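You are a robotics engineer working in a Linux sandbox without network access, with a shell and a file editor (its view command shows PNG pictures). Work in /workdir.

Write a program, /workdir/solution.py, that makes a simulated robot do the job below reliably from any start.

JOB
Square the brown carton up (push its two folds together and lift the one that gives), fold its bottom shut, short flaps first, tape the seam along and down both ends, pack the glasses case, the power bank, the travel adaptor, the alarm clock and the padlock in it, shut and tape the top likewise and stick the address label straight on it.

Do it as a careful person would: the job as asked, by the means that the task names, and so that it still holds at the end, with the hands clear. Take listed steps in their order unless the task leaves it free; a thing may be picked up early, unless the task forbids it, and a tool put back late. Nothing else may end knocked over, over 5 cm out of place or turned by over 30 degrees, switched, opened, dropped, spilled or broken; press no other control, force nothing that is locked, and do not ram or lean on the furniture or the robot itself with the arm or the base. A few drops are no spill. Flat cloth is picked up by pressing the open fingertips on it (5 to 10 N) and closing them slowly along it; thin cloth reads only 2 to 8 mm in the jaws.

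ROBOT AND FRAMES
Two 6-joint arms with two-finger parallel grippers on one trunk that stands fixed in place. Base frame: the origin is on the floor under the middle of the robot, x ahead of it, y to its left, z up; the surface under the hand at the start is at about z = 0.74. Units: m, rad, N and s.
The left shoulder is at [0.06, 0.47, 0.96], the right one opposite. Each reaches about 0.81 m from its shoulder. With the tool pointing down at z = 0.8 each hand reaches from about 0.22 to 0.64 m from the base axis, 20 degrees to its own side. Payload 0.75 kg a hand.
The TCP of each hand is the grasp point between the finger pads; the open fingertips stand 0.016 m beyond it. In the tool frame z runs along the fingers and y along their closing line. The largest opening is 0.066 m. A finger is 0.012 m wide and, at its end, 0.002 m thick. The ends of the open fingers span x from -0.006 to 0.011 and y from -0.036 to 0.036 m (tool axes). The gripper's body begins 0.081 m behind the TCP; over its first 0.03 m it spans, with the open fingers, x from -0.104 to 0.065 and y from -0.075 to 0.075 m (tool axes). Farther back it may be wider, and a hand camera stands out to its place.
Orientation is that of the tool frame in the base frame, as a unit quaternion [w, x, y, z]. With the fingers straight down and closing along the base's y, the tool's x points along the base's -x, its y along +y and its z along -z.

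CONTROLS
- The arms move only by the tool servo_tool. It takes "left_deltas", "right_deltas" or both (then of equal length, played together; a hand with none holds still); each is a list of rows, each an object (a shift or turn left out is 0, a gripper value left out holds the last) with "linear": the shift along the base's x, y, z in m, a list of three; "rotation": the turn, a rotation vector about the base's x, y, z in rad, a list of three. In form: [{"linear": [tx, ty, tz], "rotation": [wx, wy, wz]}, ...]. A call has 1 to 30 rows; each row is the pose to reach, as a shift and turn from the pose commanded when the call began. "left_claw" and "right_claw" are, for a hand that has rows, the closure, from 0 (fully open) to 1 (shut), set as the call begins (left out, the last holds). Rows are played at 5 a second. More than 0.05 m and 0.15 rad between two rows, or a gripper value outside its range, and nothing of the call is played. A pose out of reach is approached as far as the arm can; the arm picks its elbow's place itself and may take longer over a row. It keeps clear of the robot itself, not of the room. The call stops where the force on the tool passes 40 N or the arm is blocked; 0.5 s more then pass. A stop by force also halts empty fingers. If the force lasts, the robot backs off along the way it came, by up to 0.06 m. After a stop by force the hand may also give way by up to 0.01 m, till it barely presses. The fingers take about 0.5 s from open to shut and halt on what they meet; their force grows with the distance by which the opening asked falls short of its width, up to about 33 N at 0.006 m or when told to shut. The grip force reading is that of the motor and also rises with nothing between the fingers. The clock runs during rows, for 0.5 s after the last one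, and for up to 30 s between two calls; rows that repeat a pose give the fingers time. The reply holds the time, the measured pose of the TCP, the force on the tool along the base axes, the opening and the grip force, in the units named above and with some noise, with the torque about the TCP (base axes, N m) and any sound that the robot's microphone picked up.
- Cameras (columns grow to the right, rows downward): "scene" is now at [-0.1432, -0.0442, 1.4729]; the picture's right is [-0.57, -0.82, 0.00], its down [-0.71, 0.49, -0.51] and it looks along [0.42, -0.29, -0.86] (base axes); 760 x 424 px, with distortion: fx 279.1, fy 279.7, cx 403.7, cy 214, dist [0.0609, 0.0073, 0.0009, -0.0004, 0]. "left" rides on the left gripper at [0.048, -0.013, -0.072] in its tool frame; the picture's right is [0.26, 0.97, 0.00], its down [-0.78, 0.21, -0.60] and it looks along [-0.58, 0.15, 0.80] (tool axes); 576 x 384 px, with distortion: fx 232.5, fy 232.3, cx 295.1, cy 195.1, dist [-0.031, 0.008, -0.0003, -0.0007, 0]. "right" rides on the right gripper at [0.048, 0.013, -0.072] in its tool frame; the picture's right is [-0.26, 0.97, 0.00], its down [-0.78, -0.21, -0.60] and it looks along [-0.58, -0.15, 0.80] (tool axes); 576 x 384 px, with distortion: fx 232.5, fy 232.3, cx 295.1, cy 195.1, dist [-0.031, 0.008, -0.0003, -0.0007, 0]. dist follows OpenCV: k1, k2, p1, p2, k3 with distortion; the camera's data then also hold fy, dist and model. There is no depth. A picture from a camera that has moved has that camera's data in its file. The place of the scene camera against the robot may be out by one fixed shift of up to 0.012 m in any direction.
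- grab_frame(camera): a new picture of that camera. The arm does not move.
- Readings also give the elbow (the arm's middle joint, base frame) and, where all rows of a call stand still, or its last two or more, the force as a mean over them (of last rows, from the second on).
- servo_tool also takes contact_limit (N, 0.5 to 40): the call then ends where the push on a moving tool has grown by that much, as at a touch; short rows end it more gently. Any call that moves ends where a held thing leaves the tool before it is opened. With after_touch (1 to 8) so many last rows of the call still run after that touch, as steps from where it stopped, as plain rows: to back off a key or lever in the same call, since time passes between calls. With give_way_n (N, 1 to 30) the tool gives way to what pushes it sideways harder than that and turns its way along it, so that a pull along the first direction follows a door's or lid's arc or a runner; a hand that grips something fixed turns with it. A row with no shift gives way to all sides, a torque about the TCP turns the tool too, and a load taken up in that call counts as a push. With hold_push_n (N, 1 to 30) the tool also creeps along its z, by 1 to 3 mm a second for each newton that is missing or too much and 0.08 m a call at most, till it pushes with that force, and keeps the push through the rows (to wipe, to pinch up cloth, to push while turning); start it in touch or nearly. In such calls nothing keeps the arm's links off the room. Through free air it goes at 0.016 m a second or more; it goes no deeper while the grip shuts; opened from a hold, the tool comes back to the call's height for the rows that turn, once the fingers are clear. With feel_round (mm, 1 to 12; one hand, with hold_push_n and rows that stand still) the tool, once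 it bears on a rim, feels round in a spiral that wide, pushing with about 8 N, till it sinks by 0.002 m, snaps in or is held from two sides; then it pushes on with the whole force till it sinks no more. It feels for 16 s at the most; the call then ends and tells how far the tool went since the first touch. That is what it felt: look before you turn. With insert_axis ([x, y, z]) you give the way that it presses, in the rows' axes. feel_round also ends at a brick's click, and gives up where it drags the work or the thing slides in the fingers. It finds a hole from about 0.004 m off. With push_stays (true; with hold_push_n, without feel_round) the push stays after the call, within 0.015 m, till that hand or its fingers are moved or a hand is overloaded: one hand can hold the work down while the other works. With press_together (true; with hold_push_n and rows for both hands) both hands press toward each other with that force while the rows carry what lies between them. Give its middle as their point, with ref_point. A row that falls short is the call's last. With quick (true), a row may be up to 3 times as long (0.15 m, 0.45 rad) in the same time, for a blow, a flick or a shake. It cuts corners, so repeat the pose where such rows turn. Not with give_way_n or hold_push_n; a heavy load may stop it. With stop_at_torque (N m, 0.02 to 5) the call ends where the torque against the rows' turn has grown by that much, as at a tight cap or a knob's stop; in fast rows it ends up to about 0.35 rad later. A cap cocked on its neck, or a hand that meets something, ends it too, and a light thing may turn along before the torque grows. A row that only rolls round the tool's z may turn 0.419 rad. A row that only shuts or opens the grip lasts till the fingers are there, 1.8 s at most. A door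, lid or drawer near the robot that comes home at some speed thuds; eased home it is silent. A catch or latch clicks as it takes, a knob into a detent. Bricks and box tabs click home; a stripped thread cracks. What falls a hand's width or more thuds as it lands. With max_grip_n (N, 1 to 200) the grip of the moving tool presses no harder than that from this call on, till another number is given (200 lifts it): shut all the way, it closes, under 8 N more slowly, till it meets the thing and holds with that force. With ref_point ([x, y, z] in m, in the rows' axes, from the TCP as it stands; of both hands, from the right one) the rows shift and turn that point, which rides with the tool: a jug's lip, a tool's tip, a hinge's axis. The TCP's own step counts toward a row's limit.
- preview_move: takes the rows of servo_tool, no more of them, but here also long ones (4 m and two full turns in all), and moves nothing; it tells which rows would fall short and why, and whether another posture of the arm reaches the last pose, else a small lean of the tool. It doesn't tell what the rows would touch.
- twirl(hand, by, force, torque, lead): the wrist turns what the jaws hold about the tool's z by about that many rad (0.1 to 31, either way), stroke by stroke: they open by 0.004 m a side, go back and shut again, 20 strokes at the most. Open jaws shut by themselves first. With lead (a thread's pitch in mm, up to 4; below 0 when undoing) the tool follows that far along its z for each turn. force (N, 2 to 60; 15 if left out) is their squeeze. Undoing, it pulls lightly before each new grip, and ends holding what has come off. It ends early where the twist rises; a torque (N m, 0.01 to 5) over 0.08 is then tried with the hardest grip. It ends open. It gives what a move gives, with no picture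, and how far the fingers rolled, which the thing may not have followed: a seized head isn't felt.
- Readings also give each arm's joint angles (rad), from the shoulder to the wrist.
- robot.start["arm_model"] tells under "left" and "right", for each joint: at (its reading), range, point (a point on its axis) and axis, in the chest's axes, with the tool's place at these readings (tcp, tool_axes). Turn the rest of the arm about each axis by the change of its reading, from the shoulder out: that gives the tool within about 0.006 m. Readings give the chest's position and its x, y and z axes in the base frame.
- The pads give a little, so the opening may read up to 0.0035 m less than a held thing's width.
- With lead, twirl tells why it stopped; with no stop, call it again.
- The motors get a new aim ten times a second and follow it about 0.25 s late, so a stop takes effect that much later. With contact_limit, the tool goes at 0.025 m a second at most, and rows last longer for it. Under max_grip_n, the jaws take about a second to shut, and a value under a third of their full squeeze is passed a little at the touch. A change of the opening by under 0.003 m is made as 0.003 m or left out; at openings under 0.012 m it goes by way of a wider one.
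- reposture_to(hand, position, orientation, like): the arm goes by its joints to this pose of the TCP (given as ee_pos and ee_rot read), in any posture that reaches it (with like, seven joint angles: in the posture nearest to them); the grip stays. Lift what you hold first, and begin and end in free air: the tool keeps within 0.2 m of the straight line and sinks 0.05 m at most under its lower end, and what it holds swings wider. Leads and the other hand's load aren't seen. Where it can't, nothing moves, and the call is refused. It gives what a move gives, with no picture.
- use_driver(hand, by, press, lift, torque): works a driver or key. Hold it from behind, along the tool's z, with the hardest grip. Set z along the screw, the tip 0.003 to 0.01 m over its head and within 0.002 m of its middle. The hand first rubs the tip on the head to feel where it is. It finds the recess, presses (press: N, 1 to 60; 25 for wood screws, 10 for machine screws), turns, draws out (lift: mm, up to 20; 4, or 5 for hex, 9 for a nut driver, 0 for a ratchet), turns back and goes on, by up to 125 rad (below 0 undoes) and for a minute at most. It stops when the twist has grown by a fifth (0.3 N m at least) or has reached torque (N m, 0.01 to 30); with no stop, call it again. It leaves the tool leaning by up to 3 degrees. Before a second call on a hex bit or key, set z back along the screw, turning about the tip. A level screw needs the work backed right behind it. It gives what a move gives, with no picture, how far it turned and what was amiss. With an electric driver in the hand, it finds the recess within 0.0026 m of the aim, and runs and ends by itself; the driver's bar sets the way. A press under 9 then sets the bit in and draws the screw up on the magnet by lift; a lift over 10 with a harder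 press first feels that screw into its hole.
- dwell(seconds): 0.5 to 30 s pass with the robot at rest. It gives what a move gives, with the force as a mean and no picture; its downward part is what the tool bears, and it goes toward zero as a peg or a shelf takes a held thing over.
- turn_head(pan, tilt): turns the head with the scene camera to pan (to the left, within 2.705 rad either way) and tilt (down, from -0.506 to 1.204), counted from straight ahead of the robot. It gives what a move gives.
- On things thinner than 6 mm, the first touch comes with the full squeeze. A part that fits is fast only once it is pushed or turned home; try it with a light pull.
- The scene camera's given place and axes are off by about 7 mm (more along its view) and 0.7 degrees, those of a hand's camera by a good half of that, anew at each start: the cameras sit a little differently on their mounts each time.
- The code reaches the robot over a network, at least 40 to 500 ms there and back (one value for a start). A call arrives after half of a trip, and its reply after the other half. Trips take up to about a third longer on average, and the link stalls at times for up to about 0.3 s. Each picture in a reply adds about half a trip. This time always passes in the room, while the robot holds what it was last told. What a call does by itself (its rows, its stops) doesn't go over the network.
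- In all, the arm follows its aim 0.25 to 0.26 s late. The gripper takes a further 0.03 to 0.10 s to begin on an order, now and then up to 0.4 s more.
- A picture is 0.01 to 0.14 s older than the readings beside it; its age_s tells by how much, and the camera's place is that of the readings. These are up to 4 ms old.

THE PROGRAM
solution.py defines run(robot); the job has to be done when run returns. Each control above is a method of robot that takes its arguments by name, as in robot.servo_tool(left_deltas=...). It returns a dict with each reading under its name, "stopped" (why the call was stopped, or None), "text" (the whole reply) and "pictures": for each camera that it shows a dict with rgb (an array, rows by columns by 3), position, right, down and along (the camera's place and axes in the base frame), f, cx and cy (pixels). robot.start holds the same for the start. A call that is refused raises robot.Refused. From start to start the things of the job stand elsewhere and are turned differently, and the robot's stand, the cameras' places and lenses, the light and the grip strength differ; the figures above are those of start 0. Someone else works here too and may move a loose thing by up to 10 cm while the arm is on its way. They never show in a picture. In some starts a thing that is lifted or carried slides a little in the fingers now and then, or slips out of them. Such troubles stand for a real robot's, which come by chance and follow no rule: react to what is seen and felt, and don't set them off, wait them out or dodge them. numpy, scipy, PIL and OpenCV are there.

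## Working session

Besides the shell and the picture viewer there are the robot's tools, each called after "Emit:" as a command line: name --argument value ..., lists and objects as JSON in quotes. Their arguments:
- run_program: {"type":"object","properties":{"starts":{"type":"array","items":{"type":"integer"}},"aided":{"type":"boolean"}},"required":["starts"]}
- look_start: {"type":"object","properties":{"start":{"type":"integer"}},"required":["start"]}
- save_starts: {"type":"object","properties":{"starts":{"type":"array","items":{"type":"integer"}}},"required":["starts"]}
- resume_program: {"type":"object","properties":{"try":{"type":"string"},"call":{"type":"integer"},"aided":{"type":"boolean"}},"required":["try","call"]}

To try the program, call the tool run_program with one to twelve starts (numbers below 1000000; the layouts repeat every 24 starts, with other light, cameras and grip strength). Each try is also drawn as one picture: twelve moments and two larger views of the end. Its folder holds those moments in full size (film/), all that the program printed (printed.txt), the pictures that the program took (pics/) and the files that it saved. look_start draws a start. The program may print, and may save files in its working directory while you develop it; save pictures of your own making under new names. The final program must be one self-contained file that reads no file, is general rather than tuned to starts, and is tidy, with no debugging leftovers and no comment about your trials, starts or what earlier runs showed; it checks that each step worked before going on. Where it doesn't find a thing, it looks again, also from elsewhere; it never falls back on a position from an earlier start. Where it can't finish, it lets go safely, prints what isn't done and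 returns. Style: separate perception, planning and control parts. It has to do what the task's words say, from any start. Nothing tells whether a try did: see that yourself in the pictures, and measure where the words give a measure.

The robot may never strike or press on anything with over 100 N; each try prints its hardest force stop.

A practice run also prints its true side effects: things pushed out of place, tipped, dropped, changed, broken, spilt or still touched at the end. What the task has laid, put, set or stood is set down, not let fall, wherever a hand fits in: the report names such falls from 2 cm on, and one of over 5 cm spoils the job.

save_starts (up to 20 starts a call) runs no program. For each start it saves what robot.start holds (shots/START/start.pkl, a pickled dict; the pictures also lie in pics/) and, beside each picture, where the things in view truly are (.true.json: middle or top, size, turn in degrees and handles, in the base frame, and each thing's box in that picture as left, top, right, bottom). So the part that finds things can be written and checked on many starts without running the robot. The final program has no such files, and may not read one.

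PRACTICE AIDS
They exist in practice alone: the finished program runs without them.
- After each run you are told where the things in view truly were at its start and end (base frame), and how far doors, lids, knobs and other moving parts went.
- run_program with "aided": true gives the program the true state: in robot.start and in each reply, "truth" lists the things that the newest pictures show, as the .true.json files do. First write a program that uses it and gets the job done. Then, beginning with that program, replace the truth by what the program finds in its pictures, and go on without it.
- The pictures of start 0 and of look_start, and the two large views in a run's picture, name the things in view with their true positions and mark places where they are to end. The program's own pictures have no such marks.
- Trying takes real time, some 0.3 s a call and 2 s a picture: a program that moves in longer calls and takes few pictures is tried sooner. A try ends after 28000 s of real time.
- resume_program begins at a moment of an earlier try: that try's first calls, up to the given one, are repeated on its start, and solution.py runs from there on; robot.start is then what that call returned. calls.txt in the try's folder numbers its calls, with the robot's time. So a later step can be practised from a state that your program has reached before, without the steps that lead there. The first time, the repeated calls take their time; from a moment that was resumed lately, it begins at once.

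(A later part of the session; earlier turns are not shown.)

```bash
cd /workdir; cat src/50_control.py src/55_bench.py
```

```text
# ======================================================================== control

ROW_TIME = 0.2
FORCE_STEP = 2.5                       # most that a push changes from row to row
HOME = {'left': vec(-0.1, -0.5, 1.9, 0, 1.5, 0), 'right': vec(-0.1, -0.5, 1.9, 0, 1.5, 0)}
AWAY = vec(-0.9, -0.8, 2.15, 0, 1.45, 0)


class Stopped(Trouble):
    """A move ended early: the arm met something, or what it held left the fingers."""


class Arm:
    """One arm's state. Poses and postures here are true ones, not readings."""

    def __init__(self, side):
        self.side = side
        self.offsets = np.zeros(6)     # true joint angles minus their readings
        self.mount = np.zeros(6)       # turn and shift of the hand camera on its mount
        self.push, self.pushing = ZERO, ZERO       # the force wanted, and how far it is built up
        self.push_point = FINGERTIP
        self.load = None               # mass, and its place in the tool frame
        self.held = np.zeros((0, 4))   # balls that fill what the hand holds
        self.taken = None              # the name of that thing, its frame on the table and the pose of the grasp
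        self.direction = np.zeros(6)   # the way that each joint last moved

    def read(self, reply):
        self.reading = np.delete(reply[self.side + '_joint angles'], 2)
        self.read_position = vec(*reply[self.side + '_ee_pos'])
        self.opening = reply[self.side + '_opening']

    @property
    def pose(self):
        p, R = forward(self.side, self.reading + self.offsets)
        return p + self.read_position - forward(self.side, self.reading)[0], R

    @property
    def aim(self):
        return forward(self.side, self.posture)

    @property
    def balls(self):
        return np.r_[hand_balls(self.opening), self.held]

    def command_for(self, q):
        """The joint command at which the soft joints settle on q, with the load and the push."""
        weight = own_weight(self.side, q)
        p, R = forward(self.side, q)
        loads = [(p + R @ self.push_point, self.pushing, 6)]
        if self.load:
            loads.append((p + R @ self.load[1], 9.81 * self.load[0] * Z, 6))
        friction = 0.00085 * vec(2, 5 + 1.3 * abs(weight[1]), 3 + 1.3 * abs(weight[2]), 3, 3, 3)
        return q - self.offsets - SAG * weight + GIVE * joint_torques(self.side, q, loads) + friction * self.direction

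    def step_to(self, q):
        """Advance by one row; gives the pose to command."""
        self.direction = np.clip(self.direction + (q - self.posture) / 0.003, -1, 1)
        change = self.push - self.pushing
        self.pushing = self.pushing + change * min(1, FORCE_STEP / (norm(change) + 1e-9))
        self.posture = q
        return forward(self.side, self.command_for(q))

    def recalibrate(self, offsets, mount):
        self.posture = self.posture + offsets - self.offsets
        self.offsets, self.mount = offsets, mount

    def empty(self):
        self.held, self.taken, self.load, self.push_point = self.held[:0], None, None, FINGERTIP

    def settle(self):
        """Take the present place for the aim, as after a stop."""
        self.push, self.pushing, self.direction = ZERO, ZERO, np.zeros(6)
        self.posture = self.reading + self.offsets
        self.commanded = forward(self.side, self.command_for(self.posture))


class Rig:
    """Moves the two arms and takes pictures."""

    def __init__(self, robot):
        self.robot = robot
        self.arms = {side: Arm(side) for side in SIDES}
        self.left, self.right = self.arms['left'], self.arms['right']
        self.blocks = {'table': Block(BASE, (0, 2), (-2, 2), (0, TABLE_Z))}
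        self.scene_error = np.zeros(6)
        self.sounds = []
        for arm in self.arms.values():
            arm.read(robot.start)
            arm.settle()

    def call(self, control, **arguments):
        try:
            reply = getattr(self.robot, control)(**arguments)
        except self.robot.Refused as refusal:
            raise Trouble(f'{control} was refused: {refusal}') from refusal
        if 'left_ee_pos' in reply:
            for arm in self.arms.values():
                arm.read(reply)
        for line in reply['text'].splitlines():
            if line.startswith('heard:'):
                self.sounds += line[len('heard:'):].replace(',', ' ').split()
        return reply

    def heard(self, sound):
        """How often this was heard since the last time of asking for it."""
        count = self.sounds.count(sound)
        self.sounds = [other for other in self.sounds if other != sound]
        return count

    def look(self, camera='scene'):
        picture = self.call('grab_frame', camera=camera)['pictures'][camera]
        if camera == 'scene':
            return View(picture).correct(self.scene_error)
        arm = self.arms[camera]
        return View(picture, arm).correct(arm.mount, arm.offsets)

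    def wait(self, seconds):
        self.call('dwell', seconds=seconds)

    def reposture(self, side, q):
        """Go by the joints; this also makes the commanded pose known exactly."""
        arm = self.arms[side]
        p, R = forward(side, arm.command_for(q))
        x, y, z, w = Rotation.from_matrix(R).as_quat()
        reply = self.call('reposture_to', hand=side, position=p.tolist(), orientation=[w, x, y, z],
                          like=np.insert(arm.command_for(q), 2, 0).tolist())
        arm.posture, arm.commanded = q, (p, R)
        if reply['stopped']:
            arm.settle()
            raise Stopped(reply['stopped'])

    def play(self, paths, claws=None, **options):
        """Play one posture a row for each side in paths, and more rows while a push builds up."""
        arms = [self.arms[side] for side in paths]
        ramp = max(norm(arm.push - arm.pushing) for arm in arms) / FORCE_STEP
        rows = [[arm.commanded for arm in arms]]
        for i in range(max(int(np.ceil(ramp - 1e-6)), *map(len, paths.values()))):
            steps = list(zip(rows[-1], [arm.step_to(path[min(i, len(path) - 1)]) for arm, path in zip(arms, paths.values())]))
            parts = max(int(separation(a, b, 0.048, 0.145)) + 1 for a, b in steps)
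            rows += zip(*[between(a, b, np.arange(1, parts + 1) / parts) for a, b in steps])
        for first in range(1, len(rows), 30):
            arguments = {side + '_claw': float(closure) for side, closure in (claws or {}).items()}
            for arm, poses in zip(arms, zip(*rows[first:first + 30])):
                arguments[arm.side + '_deltas'] = [{'linear': (p - arm.commanded[0]).tolist(),
                                                    'rotation': rotvec_of(R @ arm.commanded[1].T).tolist()}
                                                   for p, R in poses]
                arm.commanded = poses[-1]
            stopped = self.call('servo_tool', **arguments, **options)['stopped']
            if stopped:
                for arm in arms:
                    arm.settle()
                raise Stopped(stopped)

    def move(self, speed=0.15, turn_speed=0.55, claws=None, contact_limit=None, **goals):
        """Straight moves of one hand or both together, each through a pose or a list of poses."""
        ways = {side: [self.arms[side].aim] + (goal if isinstance(goal, list) else [goal])
                for side, goal in goals.items()}
        legs = max(map(len, ways.values())) - 1
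        ways = {side: way + way[-1:] * (legs + 1 - len(way)) for side, way in ways.items()}
        times = np.cumsum([0] + [1e-4 + max(separation(*way[i:i + 2], speed, turn_speed) for way in ways.values())
                                 for i in range(legs)])
        rows = np.linspace(0, times[-1], int(times[-1] / ROW_TIME) + 2)[1:]
        progress = np.minimum(np.interp(rows, times, np.arange(legs + 1)), legs - 1e-9)
        paths = {}
        for side, way in ways.items():
            poses = [between(way[int(s)], way[int(s) + 1], [s % 1])[0] for s in progress]
            paths[side] = follow(inverse(side, *stacked(poses)), self.arms[side].posture)
            if joint_room(paths[side]) < -0.4 or largest_step(np.r_[[self.arms[side].posture], paths[side]]) > 2:
                raise Trouble(f'the {side} arm cannot follow a move')
        self.play(paths, claws, **({'contact_limit': contact_limit} if contact_limit else {}))

    def hold(self, rows=1, claws=None, sides=SIDES, **options):
        """Stand still for some rows, while a push changes or the jaws move."""
        self.play({side: [self.arms[side].posture] * rows for side in sides}, claws, **options)

    def grip(self, side, closure, rows=4, **options):
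        self.hold(rows, {side: closure}, [side], **options)

    def press(self, rows=1, claws=None, **pushes):
        """Stand still while the hands come to push with these forces."""
        for side, push in pushes.items():
            self.arms[side].push = push
        self.hold(rows, claws, list(pushes))

    def back_off(self, side):
        """Draw the fingers back and up, as far as the arm allows."""
        p, R = self.arms[side].aim
        for way in (0.04 * Z - 0.04 * R[:, 2], 0.02 * Z - 0.03 * R[:, 2], 0.04 * Z):
            if slack(follow(inverse(side, *stacked(filled_in([(p, R), (p + way, R)]))), self.arms[side].posture)) > -0.1:
                return self.move(0.08, **{side: (p + way, R)})

    def reaches(self, side, poses):
        return best_postures(side, *stacked(filled_in(poses)))[0] > 0.05

    def gap(self, side, ignore=()):
        """A function from postures to their clearance in the room as it is now."""
        other = self.arms[SIDES[side == 'left']]
        blocks = ROBOT_BODY + [block for name, block in self.blocks.items() if name not in ignore]
        balls = arm_balls(other.side, other.posture, other.balls)
        return lambda q: clearance(side, q, self.arms[side].balls, blocks, balls)

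    def travel(self, side, goal, then=(), claw=None, pace=1.0, margin=0.025):
        """Go round everything to a posture, or to a pose in the posture that suits the poses after it."""
        arm = self.arms[side]
        if isinstance(goal, tuple):
            room, path = best_postures(side, *stacked(filled_in([goal, *then])), arm.posture)
            if room < -0.15:
                raise Trouble(f'the {side} arm does not reach')
            goal = path[0]
        if clearance(side, goal, arm.balls, [block for name, block in self.blocks.items() if name != 'carton']) < -0.008:
            raise Trouble(f'there is no room for the {side} hand')
        route = plan_route(side, arm.posture, goal, self.gap(side), margin)
        rows = []
        for a, b in zip(route, route[1:]):
            p, R = forward(side, a + np.linspace(0, 1, 41)[:, None] * (b - a))
            steps = np.maximum(norm(np.diff(p, axis=0), axis=1) / 0.04,
                               norm(rotvec_of(R[1:] @ R[:-1].transpose(0, 2, 1)), axis=1) / 0.12)
            steps = np.cumsum(np.r_[0, np.maximum(steps, np.abs(b - a).max() / 40 / 0.2) / pace + 1e-6])
            marks = np.linspace(0, steps[-1], int(steps[-1]) + 2)[1:]
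            rows += [a + f * (b - a) for f in np.interp(marks, steps, np.linspace(0, 1, 41))] + [b]
        self.play({side: rows[:-1]}, None if claw is None else {side: claw})
        if np.abs(arm.reading + arm.offsets - goal).max() > 0.4:
            self.reposture(side, goal)


# ======================================================================== what is known of the bench

class Bench:
    """Keeps track of the table and the things on it from pictures, and tells the rig what is in its way."""

    def __init__(self, rig):
        self.rig = rig
        self.tints = {}                # how each camera renders the table top
        self.table = None
        self.overview = None           # the scene camera's latest picture
        self.places = {}               # the frames of the carton, the gun, the label and the items on the table

    def look(self, camera='scene'):
        view = self.rig.look(camera)
        if camera not in self.tints:
            self.tints[camera] = table_colour([view])
        view.table_colour = self.tints[camera]
        if camera == 'scene':
            self.overview = view
        return view

    def note(self, name, frame, solids=None):
        """Record where a thing is; None if it has left the table. The carton's size comes from its solids."""
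        if name == 'carton':
            corners = frame.local(np.concatenate(solids))
            blocks = {name: Block(frame, *np.c_[corners.min(0), corners.max(0)])}
        else:
            shape = {'gun': gun_blocks, 'label': lambda f: {'feeder': feeder_block(f)}}
            blocks = shape.get(name, lambda f: {name: item_block(name, f)})(frame or BASE)
        self.places[name] = frame
        self.rig.blocks.update(blocks)
        if frame is None:
            for key in blocks:
                del self.rig.blocks[key]

    def blocks(self, *without):
        return ROBOT_BODY + [block for name, block in self.rig.blocks.items() if name not in ('table', *without)]

    def fixed_blocks(self):
        return self.blocks('carton', *ITEMS)

    def loose_blocks(self, without):
        return [block for name, block in self.rig.blocks.items() if name in ITEMS and name != without]

    def area(self, near=None, reach=0.14):
        """The part of the table that is searched: all in front of the card, or what lies round a frame."""
        whole = vec(self.table[0] + 0.005, 0.78, self.table[2] + 0.01, self.table[3] - 0.005)
        if near is None:
            return whole
        return np.clip(vec(near.x - reach, near.x + reach, near.y - reach, near.y + reach), whole[[0, 0, 2, 2]], whole[[1, 1, 3, 3]])

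    def find(self, name, view, near=None):
        if name == 'carton':
            return find_flat_carton(view, self.table)
        if name == 'gun':
            return find_gun(view, self.area(near, 0.3))
        if name == 'label':
            return find_label(view, LABEL_Z, self.area(near, 0.2))
        cover = [block for key, block in self.rig.blocks.items() if key in ('feeder', 'card') and view.side is None]
        return find_item(view, name, self.area(near, 0.11 + ITEMS[name].length / 2), cover)

    def refind(self, name, view):
        """Look for a thing, first round its last place. That was seen from closer by, so it stands if it is near."""
        last = self.places[name]
        frame = self.find(name, view, last) or self.find(name, view)
        return last if frame and last and name in ITEMS and frame.gap(last)[0] < 0.025 else frame

    def in_view(self, *blocks):
        """Which of SPOTS the scene camera sees, past the robot, the feeder, the carton and these blocks."""
        view, blocks = self.overview, [self.rig.blocks['feeder'], self.rig.blocks['carton'], *blocks]
        points = SPOTS * (1, 1, 0) + (TABLE_Z + 0.015) * Z + 0.025 * np.array([X, -X, Y, -Y])[:, None]
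        return (in_sight(view.position, points, blocks) & ~view.shows(is_dark, points)).all(0)

    def survey(self, view):
        """Note everything in a picture of the bench as it is set out; gives the names of what it does not show."""
        for name in ('carton', 'gun', 'label', *ITEMS):
            frame = self.find(name, view)
            if frame:
                self.note(name, frame, lying_carton(frame, 2))
            if frame and name == 'label':
                self.rig.blocks['card'] = find_card(view, self.table, frame) or self.rig.blocks['card']
        return [name for name in ('carton', 'gun', 'label', *ITEMS) if name not in self.places]

    def calibrate(self, scene, hands):
        """Correct the arms and cameras by these pictures; whether the result agrees with them."""
        for side, views in hands.items():
            self.tints[side] = table_colour(views)
            for view in views:
                view.table_colour = self.tints[side]
        things = {name: (self.places[name], item_solid(name)[None], ITEM_LOOKS[name][0], is_dark) for name in ITEMS}
        things['label'] = self.places['label'], label_solid(LABEL_Z)[None], either(is_white, is_green), is_purple
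        things['carton'] = self.places['carton'], np.array(lying_carton(BASE, 2)), is_board, is_dark
        calibration = Calibration(scene, hands, self.table, things)
        if calibration.solve() < 0.65:
            return False
        self.table, self.rig.scene_error = calibration.values['table'], calibration.values['scene']
        for side in hands:
            self.rig.arms[side].recalibrate(calibration.values[side, 'offsets'], calibration.values[side, 'mount'])
        return True

    def fit_carton(self, shape, guesses, spread):
        """Fit shape(frame, *rest) from each guess (x, y, yaw, *rest), note the best fit and give its rest."""
        def solids(values):
            return shape(Frame(*values[:3]), *values[3:])

        view = self.look()
        fits = [fit([view], solids, guess, spread, is_board, (16, 10, 6, 3, 2)) for guess in guesses]
        values, share = max(fits, key=lambda result: coverage(view, solids(result[0])) + 200 * result[1])
        if share < 0.3:
            raise Trouble('the carton is not to be made out')
        self.note('carton', Frame(*values[:3]), solids(values))
        return values[3:]
```

```bash
cd /workdir; cat src/60_job.py src/64_shutting.py
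```

```text
# ======================================================================== the job: getting ready, moving things

class Preparation:
    """The first steps: look round, calibrate, and make room for the carton."""

    def __init__(self, robot):
        self.rig = Rig(robot)
        self.bench = Bench(self.rig)
        self.plan = {}                 # for each stage of the work, the stage and its site

    @property
    def carton(self):
        return self.bench.places['carton']

    def attempt(self, step, *arguments, tries=4):
        """Do a step; after trouble, let go and do it again. Every step begins by looking at how things stand."""
        for tries_left in reversed(range(tries)):
            try:
                return step(*arguments)
            except Exception as trouble:
                print(f'{step.__name__}: {trouble}')
                self.let_go()
                if not tries_left:
                    raise

    def repeat(self, step, *arguments):
        """Attempt a step that moves an item, for as long as it finds one to move."""
        if all(self.attempt(step, *arguments) for _ in range(4 * len(ITEMS))):
            raise Trouble('the items do not get to their places')

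    def let_go(self):
        """Stop pushing, put back what the hands hold and take them clear."""
        rig = self.rig
        for _ in range(4):
            with suppress(Trouble):
                rig.press(left=ZERO, right=ZERO)
                for side in SIDES:
                    self.free_hand(side)
                self.withdraw()
                for side in SIDES:
                    rig.reposture(side, AWAY)
                return
        raise Trouble('the hands do not get clear')

    def free_hand(self, side):
        arm = self.rig.arms[side]
        if arm.opening < 0.008:
            arm.empty()
        if arm.taken:
            self.set_down(side, *arm.taken)
        else:
            self.rig.grip(side, max(0.8 - arm.opening / MAX_OPENING, 0), max_grip_n=200)
            self.rig.back_off(side)

    def give_up(self):
        """Lower what could not be put back until it rests on something, and let go of it there."""
        rig = self.rig
        for side, arm in rig.arms.items():
            if arm.taken:
                with suppress(Trouble):
                    rig.move(0.03, contact_limit=12, **{side: shifted(arm.aim, (arm.taken[2][0] - arm.aim[0]) * Z)})
                arm.empty()
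                with suppress(Trouble):
                    self.free_hand(side)

    def withdraw(self, *sides):
        """Take the hands out of the scene camera's view."""
        for side in sides or SIDES:
            self.rig.travel(side, AWAY, claw=0)

    def look_round(self):
        rig, bench = self.rig, self.bench
        rig.blocks.update(unknown=Block(BASE, (0, 2), (-2, 2), (0, 0.84)), card=Block(BASE, (0.66, 2), (-2, 2), (0, 1.02)))
        for side, arm in rig.arms.items():
            rig.reposture(side, arm.posture - vec(0, 0.08, 0, 0, 0, 0))
        self.withdraw()
        for pan, tilt in ((-0.25, 0.85), (0.1, 0.95), (-0.6, 0.9), (-0.25, 0.85)):
            rig.call('turn_head', pan=pan, tilt=tilt)
            view = bench.look()
            if bench.table is None:
                bench.table = find_table(view)
            missing = bench.survey(view)
            if not missing and pan == -0.25:
                del rig.blocks['unknown']
                return
        raise Trouble('not found: ' + ', '.join(missing))

    def calibrate(self):
        rig, bench = self.rig, self.bench
        scene = bench.look()
        bench.survey(scene)
        items = np.mean([bench.places[name].at(0, 0, TABLE_Z) for name in ITEMS], 0)
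        targets = {'left': (items + self.carton.at(0, 0.1, TABLE_Z)) / 2, 'right': self.carton.at(0, 0, TABLE_Z)}
        rig.blocks['unknown'] = Block(BASE, (0, 2), (-2, 2), (0, 0.82))
        hands = {side: [] for side in SIDES}
        for side in SIDES:
            for posture in calibration_postures(rig.look(side), targets[side], bench.blocks()):
                rig.travel(side, posture)
                hands[side].append(rig.look(side))
            self.withdraw(side)
        del rig.blocks['unknown']
        if not bench.calibrate(scene, hands):
            raise Trouble('the cameras do not agree')
        bench.survey(bench.look())
        self.plan = plan_sites(bench.table, bench.fixed_blocks(), self.carton, bench.places['label'])

    def relocate(self, *names):
        """Look for things with the arms out of the way."""
        self.withdraw()
        view = self.bench.look()
        for name in names:
            frame = self.bench.refind(name, view)
            if frame is None:
                raise Trouble(f'the {name} is not to be seen')
            self.bench.note(name, frame)

    def take(self, side, name, hold):
        """Look at an item from close by, grasp it and lift it a little."""
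        rig, bench, arm = self.rig, self.bench, self.rig.arms[side]
        frame, width = bench.places[name], ITEMS[name].width
        symmetry = 360 / len(holds(name, True))
        rig.travel(side, frame.pose(grasping(*hold, 0.07)), [frame.pose(grasping(*hold))], claw=0)
        for look in range(4):
            seen = bench.find(name, bench.look(side), frame)
            if seen is None:
                raise Trouble(f'the {name} is not under the hand')
            seen = Frame(seen.x, seen.y, frame.yaw + wrap(seen.yaw - frame.yaw, symmetry))
            bench.note(name, seen)
            (distance, angle), frame = frame.gap(seen), seen
            if distance > 0.03 or angle > 35:
                raise Trouble(f'the {name} is not where it was')
            if look and distance < 0.005 and angle < 6:
                break
            rig.move(**{side: frame.pose(grasping(*hold, 0.05))}, claws={side: max(1 - (width + 0.016) / MAX_OPENING, 0)})
        grasp = frame.pose(grasping(*hold))
        rig.move(0.05, **{side: [frame.pose(grasping(*hold, 0.04)), grasp]})
        rig.grip(side, 1, 5, max_grip_n=200)
        if not width - 0.018 < arm.opening < MAX_OPENING - 0.003:
            raise Trouble(f'the fingers missed the {name}')
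        block = item_block(name, frame)
        points = frame.world(np.array([(w, 0, TABLE_Z + 0.025) for w in block.centre[0] + vec(-1, 0, 1) * (block.half[0] - 0.02)]))
        arm.held = np.c_[(points - grasp[0]) @ grasp[1], np.full(3, 0.025)]
        arm.taken = name, frame, grasp
        bench.note(name, None)
        rig.move(0.08, **{side: shifted(grasp, 0.055 * Z)})

    def release(self, side):
        arm = self.rig.arms[side]
        if arm.opening < 0.008:
            raise Trouble(f'the {arm.taken[0]} slipped out')
        self.rig.grip(side, max(1 - (arm.opening + 0.016) / MAX_OPENING, 0))
        arm.empty()

    def set_down(self, side, name, frame, grasp):
        """Put what a hand holds on the table."""
        self.rig.travel(side, shifted(grasp, 0.05 * Z), [grasp], margin=0.01)
        self.rig.move(0.06, **{side: grasp})
        self.release(side)
        self.bench.note(name, frame)
        self.rig.move(0.1, **{side: shifted(grasp, 0.06 * unit(Z - grasp[1][:, 2]))})

    def carry(self, name, wanted, by_stages=True):
        """Bring an item to one of the spots that are wanted, or at least to the other hand; whether there was a way."""
        bench = self.bench
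        move = plan_move(name, bench.places[name], wanted, bench.in_view(), bench.table, bench.blocks(*ITEMS),
                         bench.loose_blocks(name), by_stages)
        if move:
            self.withdraw(SIDES[move.side == 'left'])
            self.take(move.side, name, move.hold)
            self.set_down(move.side, name, move.spot, move.spot.pose(grasping(*move.hold)))
        return bool(move)

    def drag(self, name):
        """Drag an item that cannot be grasped to where it can, with the fingertips on it; whether there was a way."""
        rig, bench = self.rig, self.bench
        plan = plan_drag(name, bench.places[name], bench.table, bench.blocks(*ITEMS), bench.loose_blocks(name))
        if plan:
            side, (above, start, end) = plan
            rig.travel(side, above, [start, end], claw=1, margin=0.015)
            rig.move(0.04, **{side: start})
            rig.press(**{side: -6 * Z})
            rig.arms[side].push = 2 * unit(end[0] - start[0]) - 6 * Z
            rig.move(0.04, **{side: end})
            rig.press(**{side: ZERO})
            rig.move(0.08, **{side: shifted(end, 0.05 * Z)})
        return bool(plan)

    def for_packing(self, name, spots, carton):
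        """Which spots let the right hand take an item for packing while the carton stands open in this frame."""
        blocks = self.bench.blocks('carton', name) + [open_carton_block(carton)]
        return rate_holds('right', name, holds(name, True), spots, self.bench.table, blocks) > 0.7

    def flat_slide(self):
        return plan_flat_slide(self.carton, self.plan['square'][1], self.bench.table, self.bench.fixed_blocks())

    def make_room(self):
        """Move the items that lie where the carton or the arms will pass."""
        swept = [stage.swept(site) for stage, site in self.plan.values()]
        swept += [np.c_[frame.world(FLAT_PRINT), np.full(len(FLAT_PRINT), 0.01)]
                  for frames, _ in self.flat_slide() for frame in frames]
        self.repeat(self.clear_next, np.concatenate(swept + [gun_stage().swept(self.bench.places['gun'])]))

    def clear_next(self, swept):
        """Move the easiest of the items that lie in the way, or that the carton would cut off; whether there was one."""
        self.relocate(*ITEMS)
        places, later = self.bench.places, self.bench.fixed_blocks() + [open_carton_block(self.plan['pack'][1])]
        in_the_way = [name for name in ITEMS if not out_of_the_way(name, places[name].numbers[None], swept)[0]
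                      or ease_of_taking(name, places[name], later, []) < 0.2]
        if in_the_way and not (any(self.put_aside(name, swept) for name in self.easiest_first(in_the_way))
                               or any(map(self.drag, in_the_way))):
            raise Trouble('there is no way to move the ' + ', '.join(in_the_way))
        return bool(in_the_way)

    def put_aside(self, name, swept):
        """Carry an item out of the way, if possible to where it can be packed from; whether there was a way."""
        by_left = rate_holds('left', name, plain_holds(name), SPOTS, self.bench.table, self.bench.blocks(name)) > 0.7
        wanted = np.maximum(3.0 * by_left, 4.0 * self.for_packing(name, SPOTS, self.plan['pack'][1]))
        wanted *= self.bench.in_view(open_carton_block(self.plan['pack'][1]))
        return self.carry(name, wanted * out_of_the_way(name, SPOTS, swept + (0, 0, 0, 0.01)))

    def easiest_first(self, names):
        """Among items that are as easy to take, those on the left come first, since the others are handed across."""
        places, fixed = self.bench.places, self.bench.blocks(*ITEMS)
        return sorted(names, key=lambda name: -places[name].y - ease_of_taking(name, places[name], fixed, self.bench.loose_blocks(name)))


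# ======================================================================== the job: shutting an end

# the flaps' angles (near, left, far, right): open, with the long flaps sprung halfway back, and shut
OPEN, FOLDED, SHUT = (0, 0, 0, 0), (40, 82, 40, 82), (90, 90, 90, 90)
HOLDING_DOWN = 16                      # the push that keeps all four flaps shut


class Shutting(Erecting):
    """Folds the four flaps at the carton's upper end, whose height is `top`, and keeps them held down."""

    def find_standing(self, top, *expected):
        """Look at the standing carton, whose flaps are expected at one of these sets of angles; gives the angles."""
        return self.bench.fit_carton(lambda frame, shear, *flaps: standing_carton(frame, top, flaps, shear),
                                     [(*self.carton.numbers, 90, *flaps) for flaps in expected],
                                     (0.02, 0.02, 6, 3, 8, 8, 8, 8))[1:]

    def bring(self, stage, top, *expected):
        """Slide the standing carton to where a stage of the work can be done; gives the flaps' angles."""
        site, aim = self.plan[stage][1], None
        for leniency in (0, 0.1, 0.3, 0.6, 1.0):
            self.withdraw()
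            flaps = self.find_standing(top, *expected)
            if self.suits(stage, 0.5, leniency):
                return flaps
            lag = np.clip(aim.numbers - self.carton.numbers, (-0.012, -0.012, -4), (0.012, 0.012, 4)) if aim else 0
            aim = Frame(*(site.numbers + lag))
            self.shift(aim, partial(beside_standing, top))
        raise Trouble('the carton does not slide into place')

    def fold_flaps(self, top, stage):
        """Fold the flaps in until they keep their order, with the short ones under the long ones."""
        for _ in range(5):
            near, left, far, right = self.bring(stage, top, OPEN, (0, 55, 0, 55), (0, 78, 40, 78), FOLDED)
            if far < 22:
                self.fold_short_flaps(top, left, right)
                self.pin_short_flaps(top)
                self.find_standing(top, (near, 90, far, 90))
                self.fold_far_flap(top, far)
            elif near < 22:
                self.fold_near_flap(top, near)
            else:
                return
        raise Trouble('the flaps do not stay folded')

    def fold_short_flaps(self, top, *angles):
        """Fold both short flaps at once. The right one is overbent and let go, the left one stays held."""
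        rig, frame = self.rig, self.carton
        runs = {side: np.linspace(first, last, 8) for side, first, last in zip(SIDES, angles, (97, 118))}
        ways = {side: frame.poses(on_short_flap(end, angle, top) for angle in runs[side]) for side, end in END_OF.items()}
        for side, end in END_OF.items():
            rig.travel(side, frame.pose(on_short_flap(end, runs[side][0], top, 0.035)), ways[side], claw=0)
        rig.move(0.05, **{side: way[0] for side, way in ways.items()})
        for number in range(1, 8):
            for side, end in END_OF.items():
                rig.arms[side].push = -6 * flap_axes(end * frame.U, runs[side][number])[1]
            rig.move(0.05, **{side: way[number] for side, way in ways.items()})
        rig.wait(5)
        rig.right.push, rig.left.push = ZERO, -5 * Z
        rig.move(0.06, left=ways['left'][-1], right=frame.poses(
            [on_short_flap(-1, 95, top), on_short_flap(-1, 70, top), on_short_flap(-1, 70, top, 0.03),
             shifted(on_short_flap(-1, 70, top, 0.03), 0.05 * Z - 0.04 * Y)]))

    def pin_short_flaps(self, top):
        """Hold both short flaps flat with the right hand alone."""
        rig = self.rig
        self.find_standing(top, (0, 97, 0, 70))
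        frame = self.carton
        rig.travel('right', frame.pose(fork(top, 0.12, -0.02)), [frame.pose(fork(top, 0))], margin=0.01)
        rig.move(0.06, right=frame.pose(fork(top, 0.04, -0.012)))
        rig.right.push = -3 * Z
        rig.move(0.03, right=frame.poses([fork(top, 0, -0.012), fork(top, 0)]))
        rig.right.push, rig.left.push = -5 * Z, ZERO
        aside = shifted(on_short_flap(1, 90, top, 0.025), 0.11 * Y)
        rig.move(0.05, left=frame.poses([on_short_flap(1, 90, top, 0.015), aside]), right=frame.pose(fork(top, -0.004)))

    def pinch(self, side, angle, top):
        """Take the left corner of the far (+1) or near (-1) flap."""
        rig, frame = self.rig, self.carton
        rig.travel('left', frame.pose(pinching(side, angle, top, 0.165)),
                   frame.poses(pinching(side, a, top) for a in (angle, 50, 78)), claw=0.4, margin=0.015)
        rig.move(0.05, left=frame.pose(pinching(side, angle, top)))
        rig.grip('left', 1, 6, max_grip_n=20)

    def swing(self, side, angles, top, thrust):
        """Fold a pinched flap; the thrust toward its crease keeps the carton from sliding."""
        for angle in angles:
            along, out = flap_axes(side * self.carton.W, angle)
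            self.rig.left.push = -6 * out - thrust * cos(angle) * along
            self.rig.move(0.03, left=self.carton.pose(pinching(side, angle, top)))

    def let_flap_go(self, side, top):
        """Let a pinched flap spring back between the open jaws, once its crease has given."""
        rig = self.rig
        rig.wait(4)
        rig.left.push = rig.left.push / 2
        rig.grip('left', 0.75, 3)
        rig.left.push = ZERO
        rig.move(0.05, left=self.carton.poses([pinching(side, 60, top), pinching(side, 45, top), pinching(side, 45, top, 0.165)]))

    def fold_far_flap(self, top, angle):
        """Fold the far flap over the short ones, which the right hand holds down until it covers them."""
        rig = self.rig
        self.pinch(1, angle, top)
        self.swing(1, np.linspace(angle, 48, 5)[1:], top, 9)
        rig.right.push = ZERO
        rig.move(0.08, right=self.carton.poses([fork(top, 0.05), shifted(fork(top, 0.14), -0.03 * X),
                                                shifted(fork(top, 0.14, -0.12), -0.03 * X)]))
        self.swing(1, (64, 78), top, 8)
        self.let_flap_go(1, top)

    def fold_near_flap(self, top, angle):
        self.pinch(-1, angle, top)
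        self.rig.press(4, left=-12 * Z)
        self.swing(-1, angle + (78 - angle) * vec(0.13, 0.28, 0.45, 0.7, 1), top, 13)
        self.let_flap_go(-1, top)

    def hold_shut(self, top, stage):
        """Press the near flap down with the right hand, then both long flaps with the left, which stays on them."""
        rig = self.rig
        near, _, far, _ = self.bring(stage, top, FOLDED)
        frame = self.carton
        rig.travel('right', frame.pose(pressing_near_flap(near, top, 0.04)), [frame.pose(pressing_near_flap(90, top))], claw=0)
        rig.move(0.05, right=frame.pose(pressing_near_flap(near, top)))
        for angle in np.linspace(near, 90, 4)[1:]:
            rig.right.push = -3 * flap_axes(-frame.W, angle)[1] - 5 * Z
            rig.move(0.04, right=frame.pose(pressing_near_flap(angle, top)))
        rig.press(2, right=-14 * Z)
        far = self.find_standing(top, (90, 90, far, 90))[2]
        frame, way = self.carton, self.carton.poses(holding_way(top, far))
        rig.travel('left', way[0], way[1:], claw=0, margin=0.015)
        rig.move(0.05, left=way[1:3])
        for angle in np.linspace(far, 90, 4)[1:]:
            rig.left.push = -6 * flap_axes(frame.W, angle)[1] - 1.5 * Z
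            rig.move(0.04, left=frame.pose(straddling(angle, top)))
        rig.press(6, left=-HOLDING_DOWN * Z)
        rig.right.push = ZERO
        rig.move(0.06, right=shifted(rig.right.aim, 0.08 * Z - 0.04 * frame.W))
        self.withdraw('right')
        self.find_standing(top, SHUT)
```

```bash
cd /workdir; cat src/66_taping.py src/68_packing.py src/70_labelling.py src/90_run.py
```

```text
# ======================================================================== the job: taping an end

HAND_OVER = 9                                      # the place of the seam at which the left hand makes way for the gun
Line = namedtuple('Line', 'frame top')             # the seam, placed as the hand with the gun has to aim for it


class Taping(Shutting):
    """Tapes the seam while the left hand holds the flaps down."""

    def __init__(self, robot):
        super().__init__(robot)
        self.gun_home = None           # where the gun was taken from, until it is seen to lie there again

    def take_gun(self):
        rig, bench, arm = self.rig, self.bench, self.rig.right
        frame = bench.find('gun', bench.look())
        if frame is None:
            raise Trouble('the tape gun is not to be seen')
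        bench.note('gun', frame)
        rig.travel('right', frame.pose(at_gun(back=0.08)), [frame.pose(at_gun())], claw=0)
        rig.move(0.08, right=frame.pose(at_gun(back=0.06)))
        seen = bench.find('gun', bench.look('right'), frame)
        if seen is None or frame.gap(seen)[0] > 0.02 or frame.gap(seen)[1] > 10:
            raise Trouble('the tape gun is not where it was')
        grasp = seen.pose(at_gun())
        rig.move(0.05, right=[seen.pose(at_gun(back=0.03)), grasp])
        rig.grip('right', 1, 6, max_grip_n=200)
        if not 0.014 < arm.opening < 0.028:
            raise Trouble('the fingers missed the tape gun')
        hand = gun_in_hand(GUN_DROOP)
        arm.load, arm.held = (GUN_MASS, (GUN_CENTRE - GUN_GRIP) @ hand), gun_balls()
        arm.push_point = (ROLLER - GUN_GRIP) @ hand
        self.gun_home = self.gun_home or seen
        arm.taken = 'gun', self.gun_home, self.gun_home.pose(at_gun(GUN_DROOP))
        bench.note('gun', None)
        rig.move(0.08, right=shifted(grasp, 0.1 * Z))

    def return_gun(self):
        """See that the gun lies where it was taken from; after a slip, take it there."""
        for _ in range(3):
            self.relocate('gun')
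            distance, angle = self.bench.places['gun'].gap(self.gun_home)
            if distance < 0.03 and angle < 18:
                self.gun_home = None
                return
            self.take_gun()
            self.set_down('right', *self.rig.right.taken)
        raise Trouble('the tape gun does not get back to its place')

    def sight(self, top):
        """Rest the roller on the near flap and see how it stands to the seam."""
        rig, arm, beside = self.rig, self.rig.right, self.carton.moved(w=-0.04)
        rig.travel('right', beside.pose(taping(-0.1, 0.05, 15, top)), self.carton.poses(taping_way(top)), margin=0.015)
        arm.push = -3.5 * Z
        rig.move(0.03, right=beside.pose(taping(-0.1, 0.01, 15, top)))
        view, (p, R) = self.bench.look(), arm.pose
        felt = p + R @ arm.push_point
        seam = find_seam(view, self.carton, top) or self.carton
        roller = find_roller(view, felt, R @ gun_in_hand(GUN_DROOP).T)
        arm.push = ZERO
        rig.move(0.06, right=beside.pose(taping(-0.1, 0.04, 15, top)))
        if roller is None:
            raise Trouble('the roller is not to be made out')
        self.bench.note('carton', seam, standing_carton(seam, top, SHUT))
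        error = felt - view.on_level(view.project(roller), top + ROLLER_RADIUS)[0]
        return Line(Frame(*(seam.origin + error)[:2], seam.yaw), top + error[2])

    def roll(self, line, steps):
        """Take the roller through steps; the left hand pushes the other way, so that the carton stays."""
        rig = self.rig
        for u, height, tilt, along, up in steps:
            rig.right.push, rig.left.push = along * line.frame.U + up * Z, rig.left.push * Z - 0.7 * along * line.frame.U
            rig.move(0.03 if along or up else 0.05, 0.4, right=line.frame.pose(taping(u, height, tilt, line.top)), left=rig.left.aim)

    def stick(self, line, place, tries):
        """Press the tape on at a place, if need be harder and a little aside; gives the line on which it took, or None."""
        for aside, harder in ((0, 1), (0, 1.35), (0.007, 1.3), (-0.007, 1.3), (0.013, 1.3), (-0.013, 1.3))[:tries]:
            trial = Line(line.frame.moved(w=aside), line.top)
            if aside:
                self.roll(trial, [place * (1, 1, 1, -0.3, -0.3)])
            self.roll(trial, [place * (1, 1, 1, harder, harder)])
            if self.rig.heard('rip'):
                return trial
        return None

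    def anchor(self, top):
        """Hold the carton with the left hand on its far left corner, out of the gun's way."""
        self.rig.move(0.06, claws={'left': 0.8}, left=self.carton.poses([anchoring(top, 0.02), anchoring(top)]))
        self.rig.press(3, left=-12 * Z)

    def lay_strip(self, line, top, numbers):
        """Lay one strip of tape over these places of the seam, and cut it off."""
        rig, taken = self.rig, []
        rig.sounds.clear()
        for number in numbers:
            if number == HAND_OVER and len(numbers) == len(SEAM):
                if not any(taken[2:]):
                    raise Trouble('the tape does not take')
                rig.press(left=ZERO)
                rig.move(0.06, left=shifted(rig.left.aim, 0.025 * Z + 0.02 * self.carton.U))
                self.anchor(top)
            self.roll(line, TAPE_LEADS.get(number, ()) if taken else tape_lead(number))
            taken_along = number in (1, len(SEAM) - 1) and taken and taken[-1]
            taken.append(self.stick(line, TAPE_PLACES[number], 2 if taken_along else 6))
            line = taken[-1] or line
        self.roll(line, tape_cut(numbers[-1]))

    def find_bare(self, top):
        """The places of the shut carton's seam that have no tape; the right hand looks at the wall on its side."""
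        rig, frame = self.rig, self.carton
        scene = self.bench.look()
        wall = frame.at(0, -HALF_U, top - 0.02)
        rig.travel('right', viewing_postures(rig.look('right'), wall, -frame.U, (0.18, 0.3), self.bench.blocks())[0])
        hand = self.bench.look('right')
        self.withdraw('right')
        return [number for number in range(len(SEAM)) if not shows_tape(hand if number < 2 else scene, frame, top, number)]

    def tape_shut(self, top, stage):
        """Hold the flaps shut and tape them, then go over whatever the pictures show bare."""
        rig = self.rig
        for passes_left in reversed(range(4)):
            self.withdraw()
            near, _, far, _ = self.find_standing(top, FOLDED, SHUT)
            sprung = min(near, far) < 75
            bare = range(len(SEAM)) if sprung else self.find_bare(top)
            if not bare:
                return
            if not passes_left:
                raise Trouble('the seam stays partly bare')
            if sprung:
                self.hold_shut(top, stage)
            else:
                self.bring(stage, top, SHUT)
                rig.travel('left', self.carton.pose(shifted(anchoring(top, 0.04), 0.04 * Y)), [self.carton.pose(anchoring(top))])
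                self.anchor(top)
            self.take_gun()
            line = self.sight(top)
            for strip in np.split(bare, 1 + np.flatnonzero(np.diff(bare) > 1)):
                self.lay_strip(line, top, strip)
            rig.press(left=ZERO)
            rig.move(0.06, left=shifted(rig.left.aim, 0.04 * Z + 0.06 * self.carton.U))
            self.set_down('right', *rig.right.taken)


# ======================================================================== the job: turning the carton over, packing

class Packing(Taping):
    """Turns the carton onto its taped bottom and puts the items in."""

    def __init__(self, robot):
        super().__init__(robot)
        self.packed = set()            # what was carried toward the carton and has not been seen outside since

    def find_turned(self):
        """How far the carton has been turned over. Its outline is the same every way up, so the tape has to tell."""
        self.withdraw()
        self.find_standing(HIGH_TOP, SHUT)
        view = self.bench.look()
        for angle in (0, 90):
            if sum(shows_tape(view, self.carton, HIGH_TOP, number, angle) for number in range(2, 14)) > 4:
                return angle
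        return 180

    def turn_over(self):
        """Squeeze the carton between the open hands and turn it onto its bottom."""
        for _ in range(4):
            angle = self.find_turned()
            if angle == 180:
                return
            if angle == 0:
                self.bring('turn over', HIGH_TOP, SHUT)
            steps = TURNING_OVER if angle == 0 else ((90, 0.84), (90, 0.88)) + TURNING_OVER[5:]
            frames = frames_between(self.carton.moved(w=-0.05 * sin(angle)), self.plan['pack'][1], len(steps) - 3)
            self.squeeze(frames[:1] + frames + frames[-1:] * 2, [partial(turning_over, *step) for step in steps], 11, 0.6)
        raise Trouble('the carton does not turn over')

    def stow(self, name):
        """Put an item into the carton, if the right hand can take it where it lies; whether it could."""
        rig, bench, way = self.rig, self.bench, self.carton.poses(stowing(name))
        rating, hold = max((rate_hold_here('right', name, hold, bench.places[name], bench.blocks(*ITEMS),
                                           bench.loose_blocks(name)), hold) for hold in holds(name, True))
        if rating <= 0:
            return False
        self.withdraw('left')
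        self.take('right', name, hold)
        self.packed.add(name)
        rig.travel('right', way[0], way[1:])
        rig.move(0.1, right=way[1:3])
        rig.move(0.04, right=way[3])
        self.release('right')
        rig.move(0.1, right=way[2::-1])
        return True

    def hand_across(self, name, by_stages=True):
        return self.carry(name, 4.0 * self.for_packing(name, SPOTS, self.carton), by_stages)

    def find_outside(self):
        """The items that lie outside the carton."""
        bench, view = self.bench, self.bench.look()
        for name in ITEMS:
            frame = bench.refind(name, view)
            if frame and self.rig.blocks['carton'].distance(frame.at(0, 0, LOW_TOP)) > 0:
                bench.note(name, frame)
                self.packed.discard(name)
            elif name not in self.packed:
                raise Trouble(f'the {name} is not to be seen')
        return [name for name in ITEMS if name not in self.packed]

    def pack_next(self):
        """Bring on the first item that waits or, if that has no way, another; whether one was waiting."""
        self.bring('pack', LOW_TOP, OPEN)
        waiting = self.find_outside()
        if waiting and not (self.stow(waiting[0]) or self.hand_across(waiting[0], False) or any(map(self.stow, waiting[1:]))
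                            or any(map(self.hand_across, self.easiest_first(waiting))) or any(map(self.drag, waiting))):
            raise Trouble('there is no way to pack the ' + ', '.join(waiting))
        return bool(waiting)

    def pack(self):
        self.repeat(self.pack_next)


# ======================================================================== the job: the label

class Labelling(Packing):
    """Peels the label off its feeder and sticks it on the shut top."""

    def find_stuck_label(self):
        """The label's frame on the carton's top, or None."""
        self.withdraw()
        self.find_standing(LOW_TOP, SHUT)
        label = find_label(self.bench.look(), LOW_TOP, self.bench.area(self.carton, 0.17))
        return label if label and self.rig.blocks['carton'].distance(label.at(0, 0, LOW_TOP)) < 0.01 else None

    def peel(self, skew):
        rig = self.rig
        self.relocate('label')
        above, before, pinch, lifted = way = self.bench.places['label'].poses(peeling(skew))
        rig.travel('left', above, way[1:], claw=0.5, margin=0.012)
        rig.move(0.04, left=[before, pinch])
        rig.grip('left', 1, 6, max_grip_n=200)
        rig.move(0.05, left=lifted)
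        if self.bench.find('label', self.bench.look(), self.bench.places['label']):
            raise Trouble('the label stays on its feeder')
        rig.left.held = label_balls(skew)

    def lay(self, skew):
        """Lay the label down, far end first. The right hand pins it while the left comes off its glue."""
        rig, frame = self.rig, self.carton
        way, pin = frame.poses(laying(skew)), LABEL_SPOT.at(0.015, 0, 0)
        rig.travel('left', way[0], way[1:] + frame.poses(leaving_label(skew)), margin=0.015)
        rig.left.empty()
        rig.move(0.03, left=way[1:])
        rig.travel('right', frame.pose(dabbing(pin, 0.04)), [frame.pose(dabbing(pin))], claw=1, margin=0.012)
        rig.move(0.04, right=frame.pose(dabbing(pin)))
        rig.press(2, right=-10 * Z)
        rig.grip('left', 0.88, 5)
        rig.move(0.02, left=frame.poses(leaving_label(skew)))
        rig.right.push = ZERO
        rig.move(0.05, right=frame.pose(dabbing(pin, 0.04)))

    def dab(self, label):
        """Press the label on, spot by spot."""
        rig, frame = self.rig, self.carton
        points = [frame.local(label.at(w, u, 0)) for u in (-0.025, 0.025) for w in np.sign(u) * np.linspace(-0.056, 0.056, 7)]
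        rig.travel('right', frame.pose(dabbing(points[0], 0.04)), [frame.pose(dabbing(point)) for point in points], claw=1)
        for point in points:
            rig.move(0.06, right=frame.poses([dabbing(point, 0.015), dabbing(point)]))
            rig.press(2, right=-8 * Z)
            rig.right.push = ZERO
            rig.move(0.06, right=frame.pose(dabbing(point, 0.015)))

    def stick_label(self):
        if self.find_stuck_label() is None:
            self.bring('label', LOW_TOP, SHUT)
            self.peel(self.plan['label'][0].skew)
            self.lay(self.plan['label'][0].skew)
        self.dab(self.find_stuck_label() or Frame(*self.carton.world(LABEL_SPOT.origin)[:2], self.carton.yaw + LABEL_SPOT.yaw))
        label = self.find_stuck_label()
        if label is None:
            raise Trouble('the label is not on the carton')
        if abs(wrap(label.yaw - self.carton.yaw, 90)) > 8:
            raise Trouble('the label sits askew')


# ======================================================================== the job as a whole

def job_steps(job):
    return (('find the things', job.look_round),
            ('calibrate', job.calibrate),
            ('make room', job.make_room),
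            ('slide the flat carton into reach', job.slide_flat),
            ('square the carton up', job.square),
            ('stand it up', job.stand_up),
            ('fold the bottom', job.fold_flaps, HIGH_TOP, 'shut bottom'),
            ('tape the bottom', job.tape_shut, HIGH_TOP, 'tape bottom'),
            ('check the tape gun', job.return_gun),
            ('turn the carton over', job.turn_over),
            ('pack the items', job.pack),
            ('fold the top', job.fold_flaps, LOW_TOP, 'shut top'),
            ('tape the top', job.tape_shut, LOW_TOP, 'tape top'),
            ('put the tape gun back', job.return_gun),
            ('stick the label on', job.stick_label))


def run(robot):
    job = Labelling(robot)
    steps = job_steps(job)
    for number, (_, *step) in enumerate(steps):
        try:
            job.attempt(*step)
        except Exception:
            job.give_up()
            print('Not done: ' + ', '.join(what for what, *_ in steps[number:]))
            return
    print('Done.')
```

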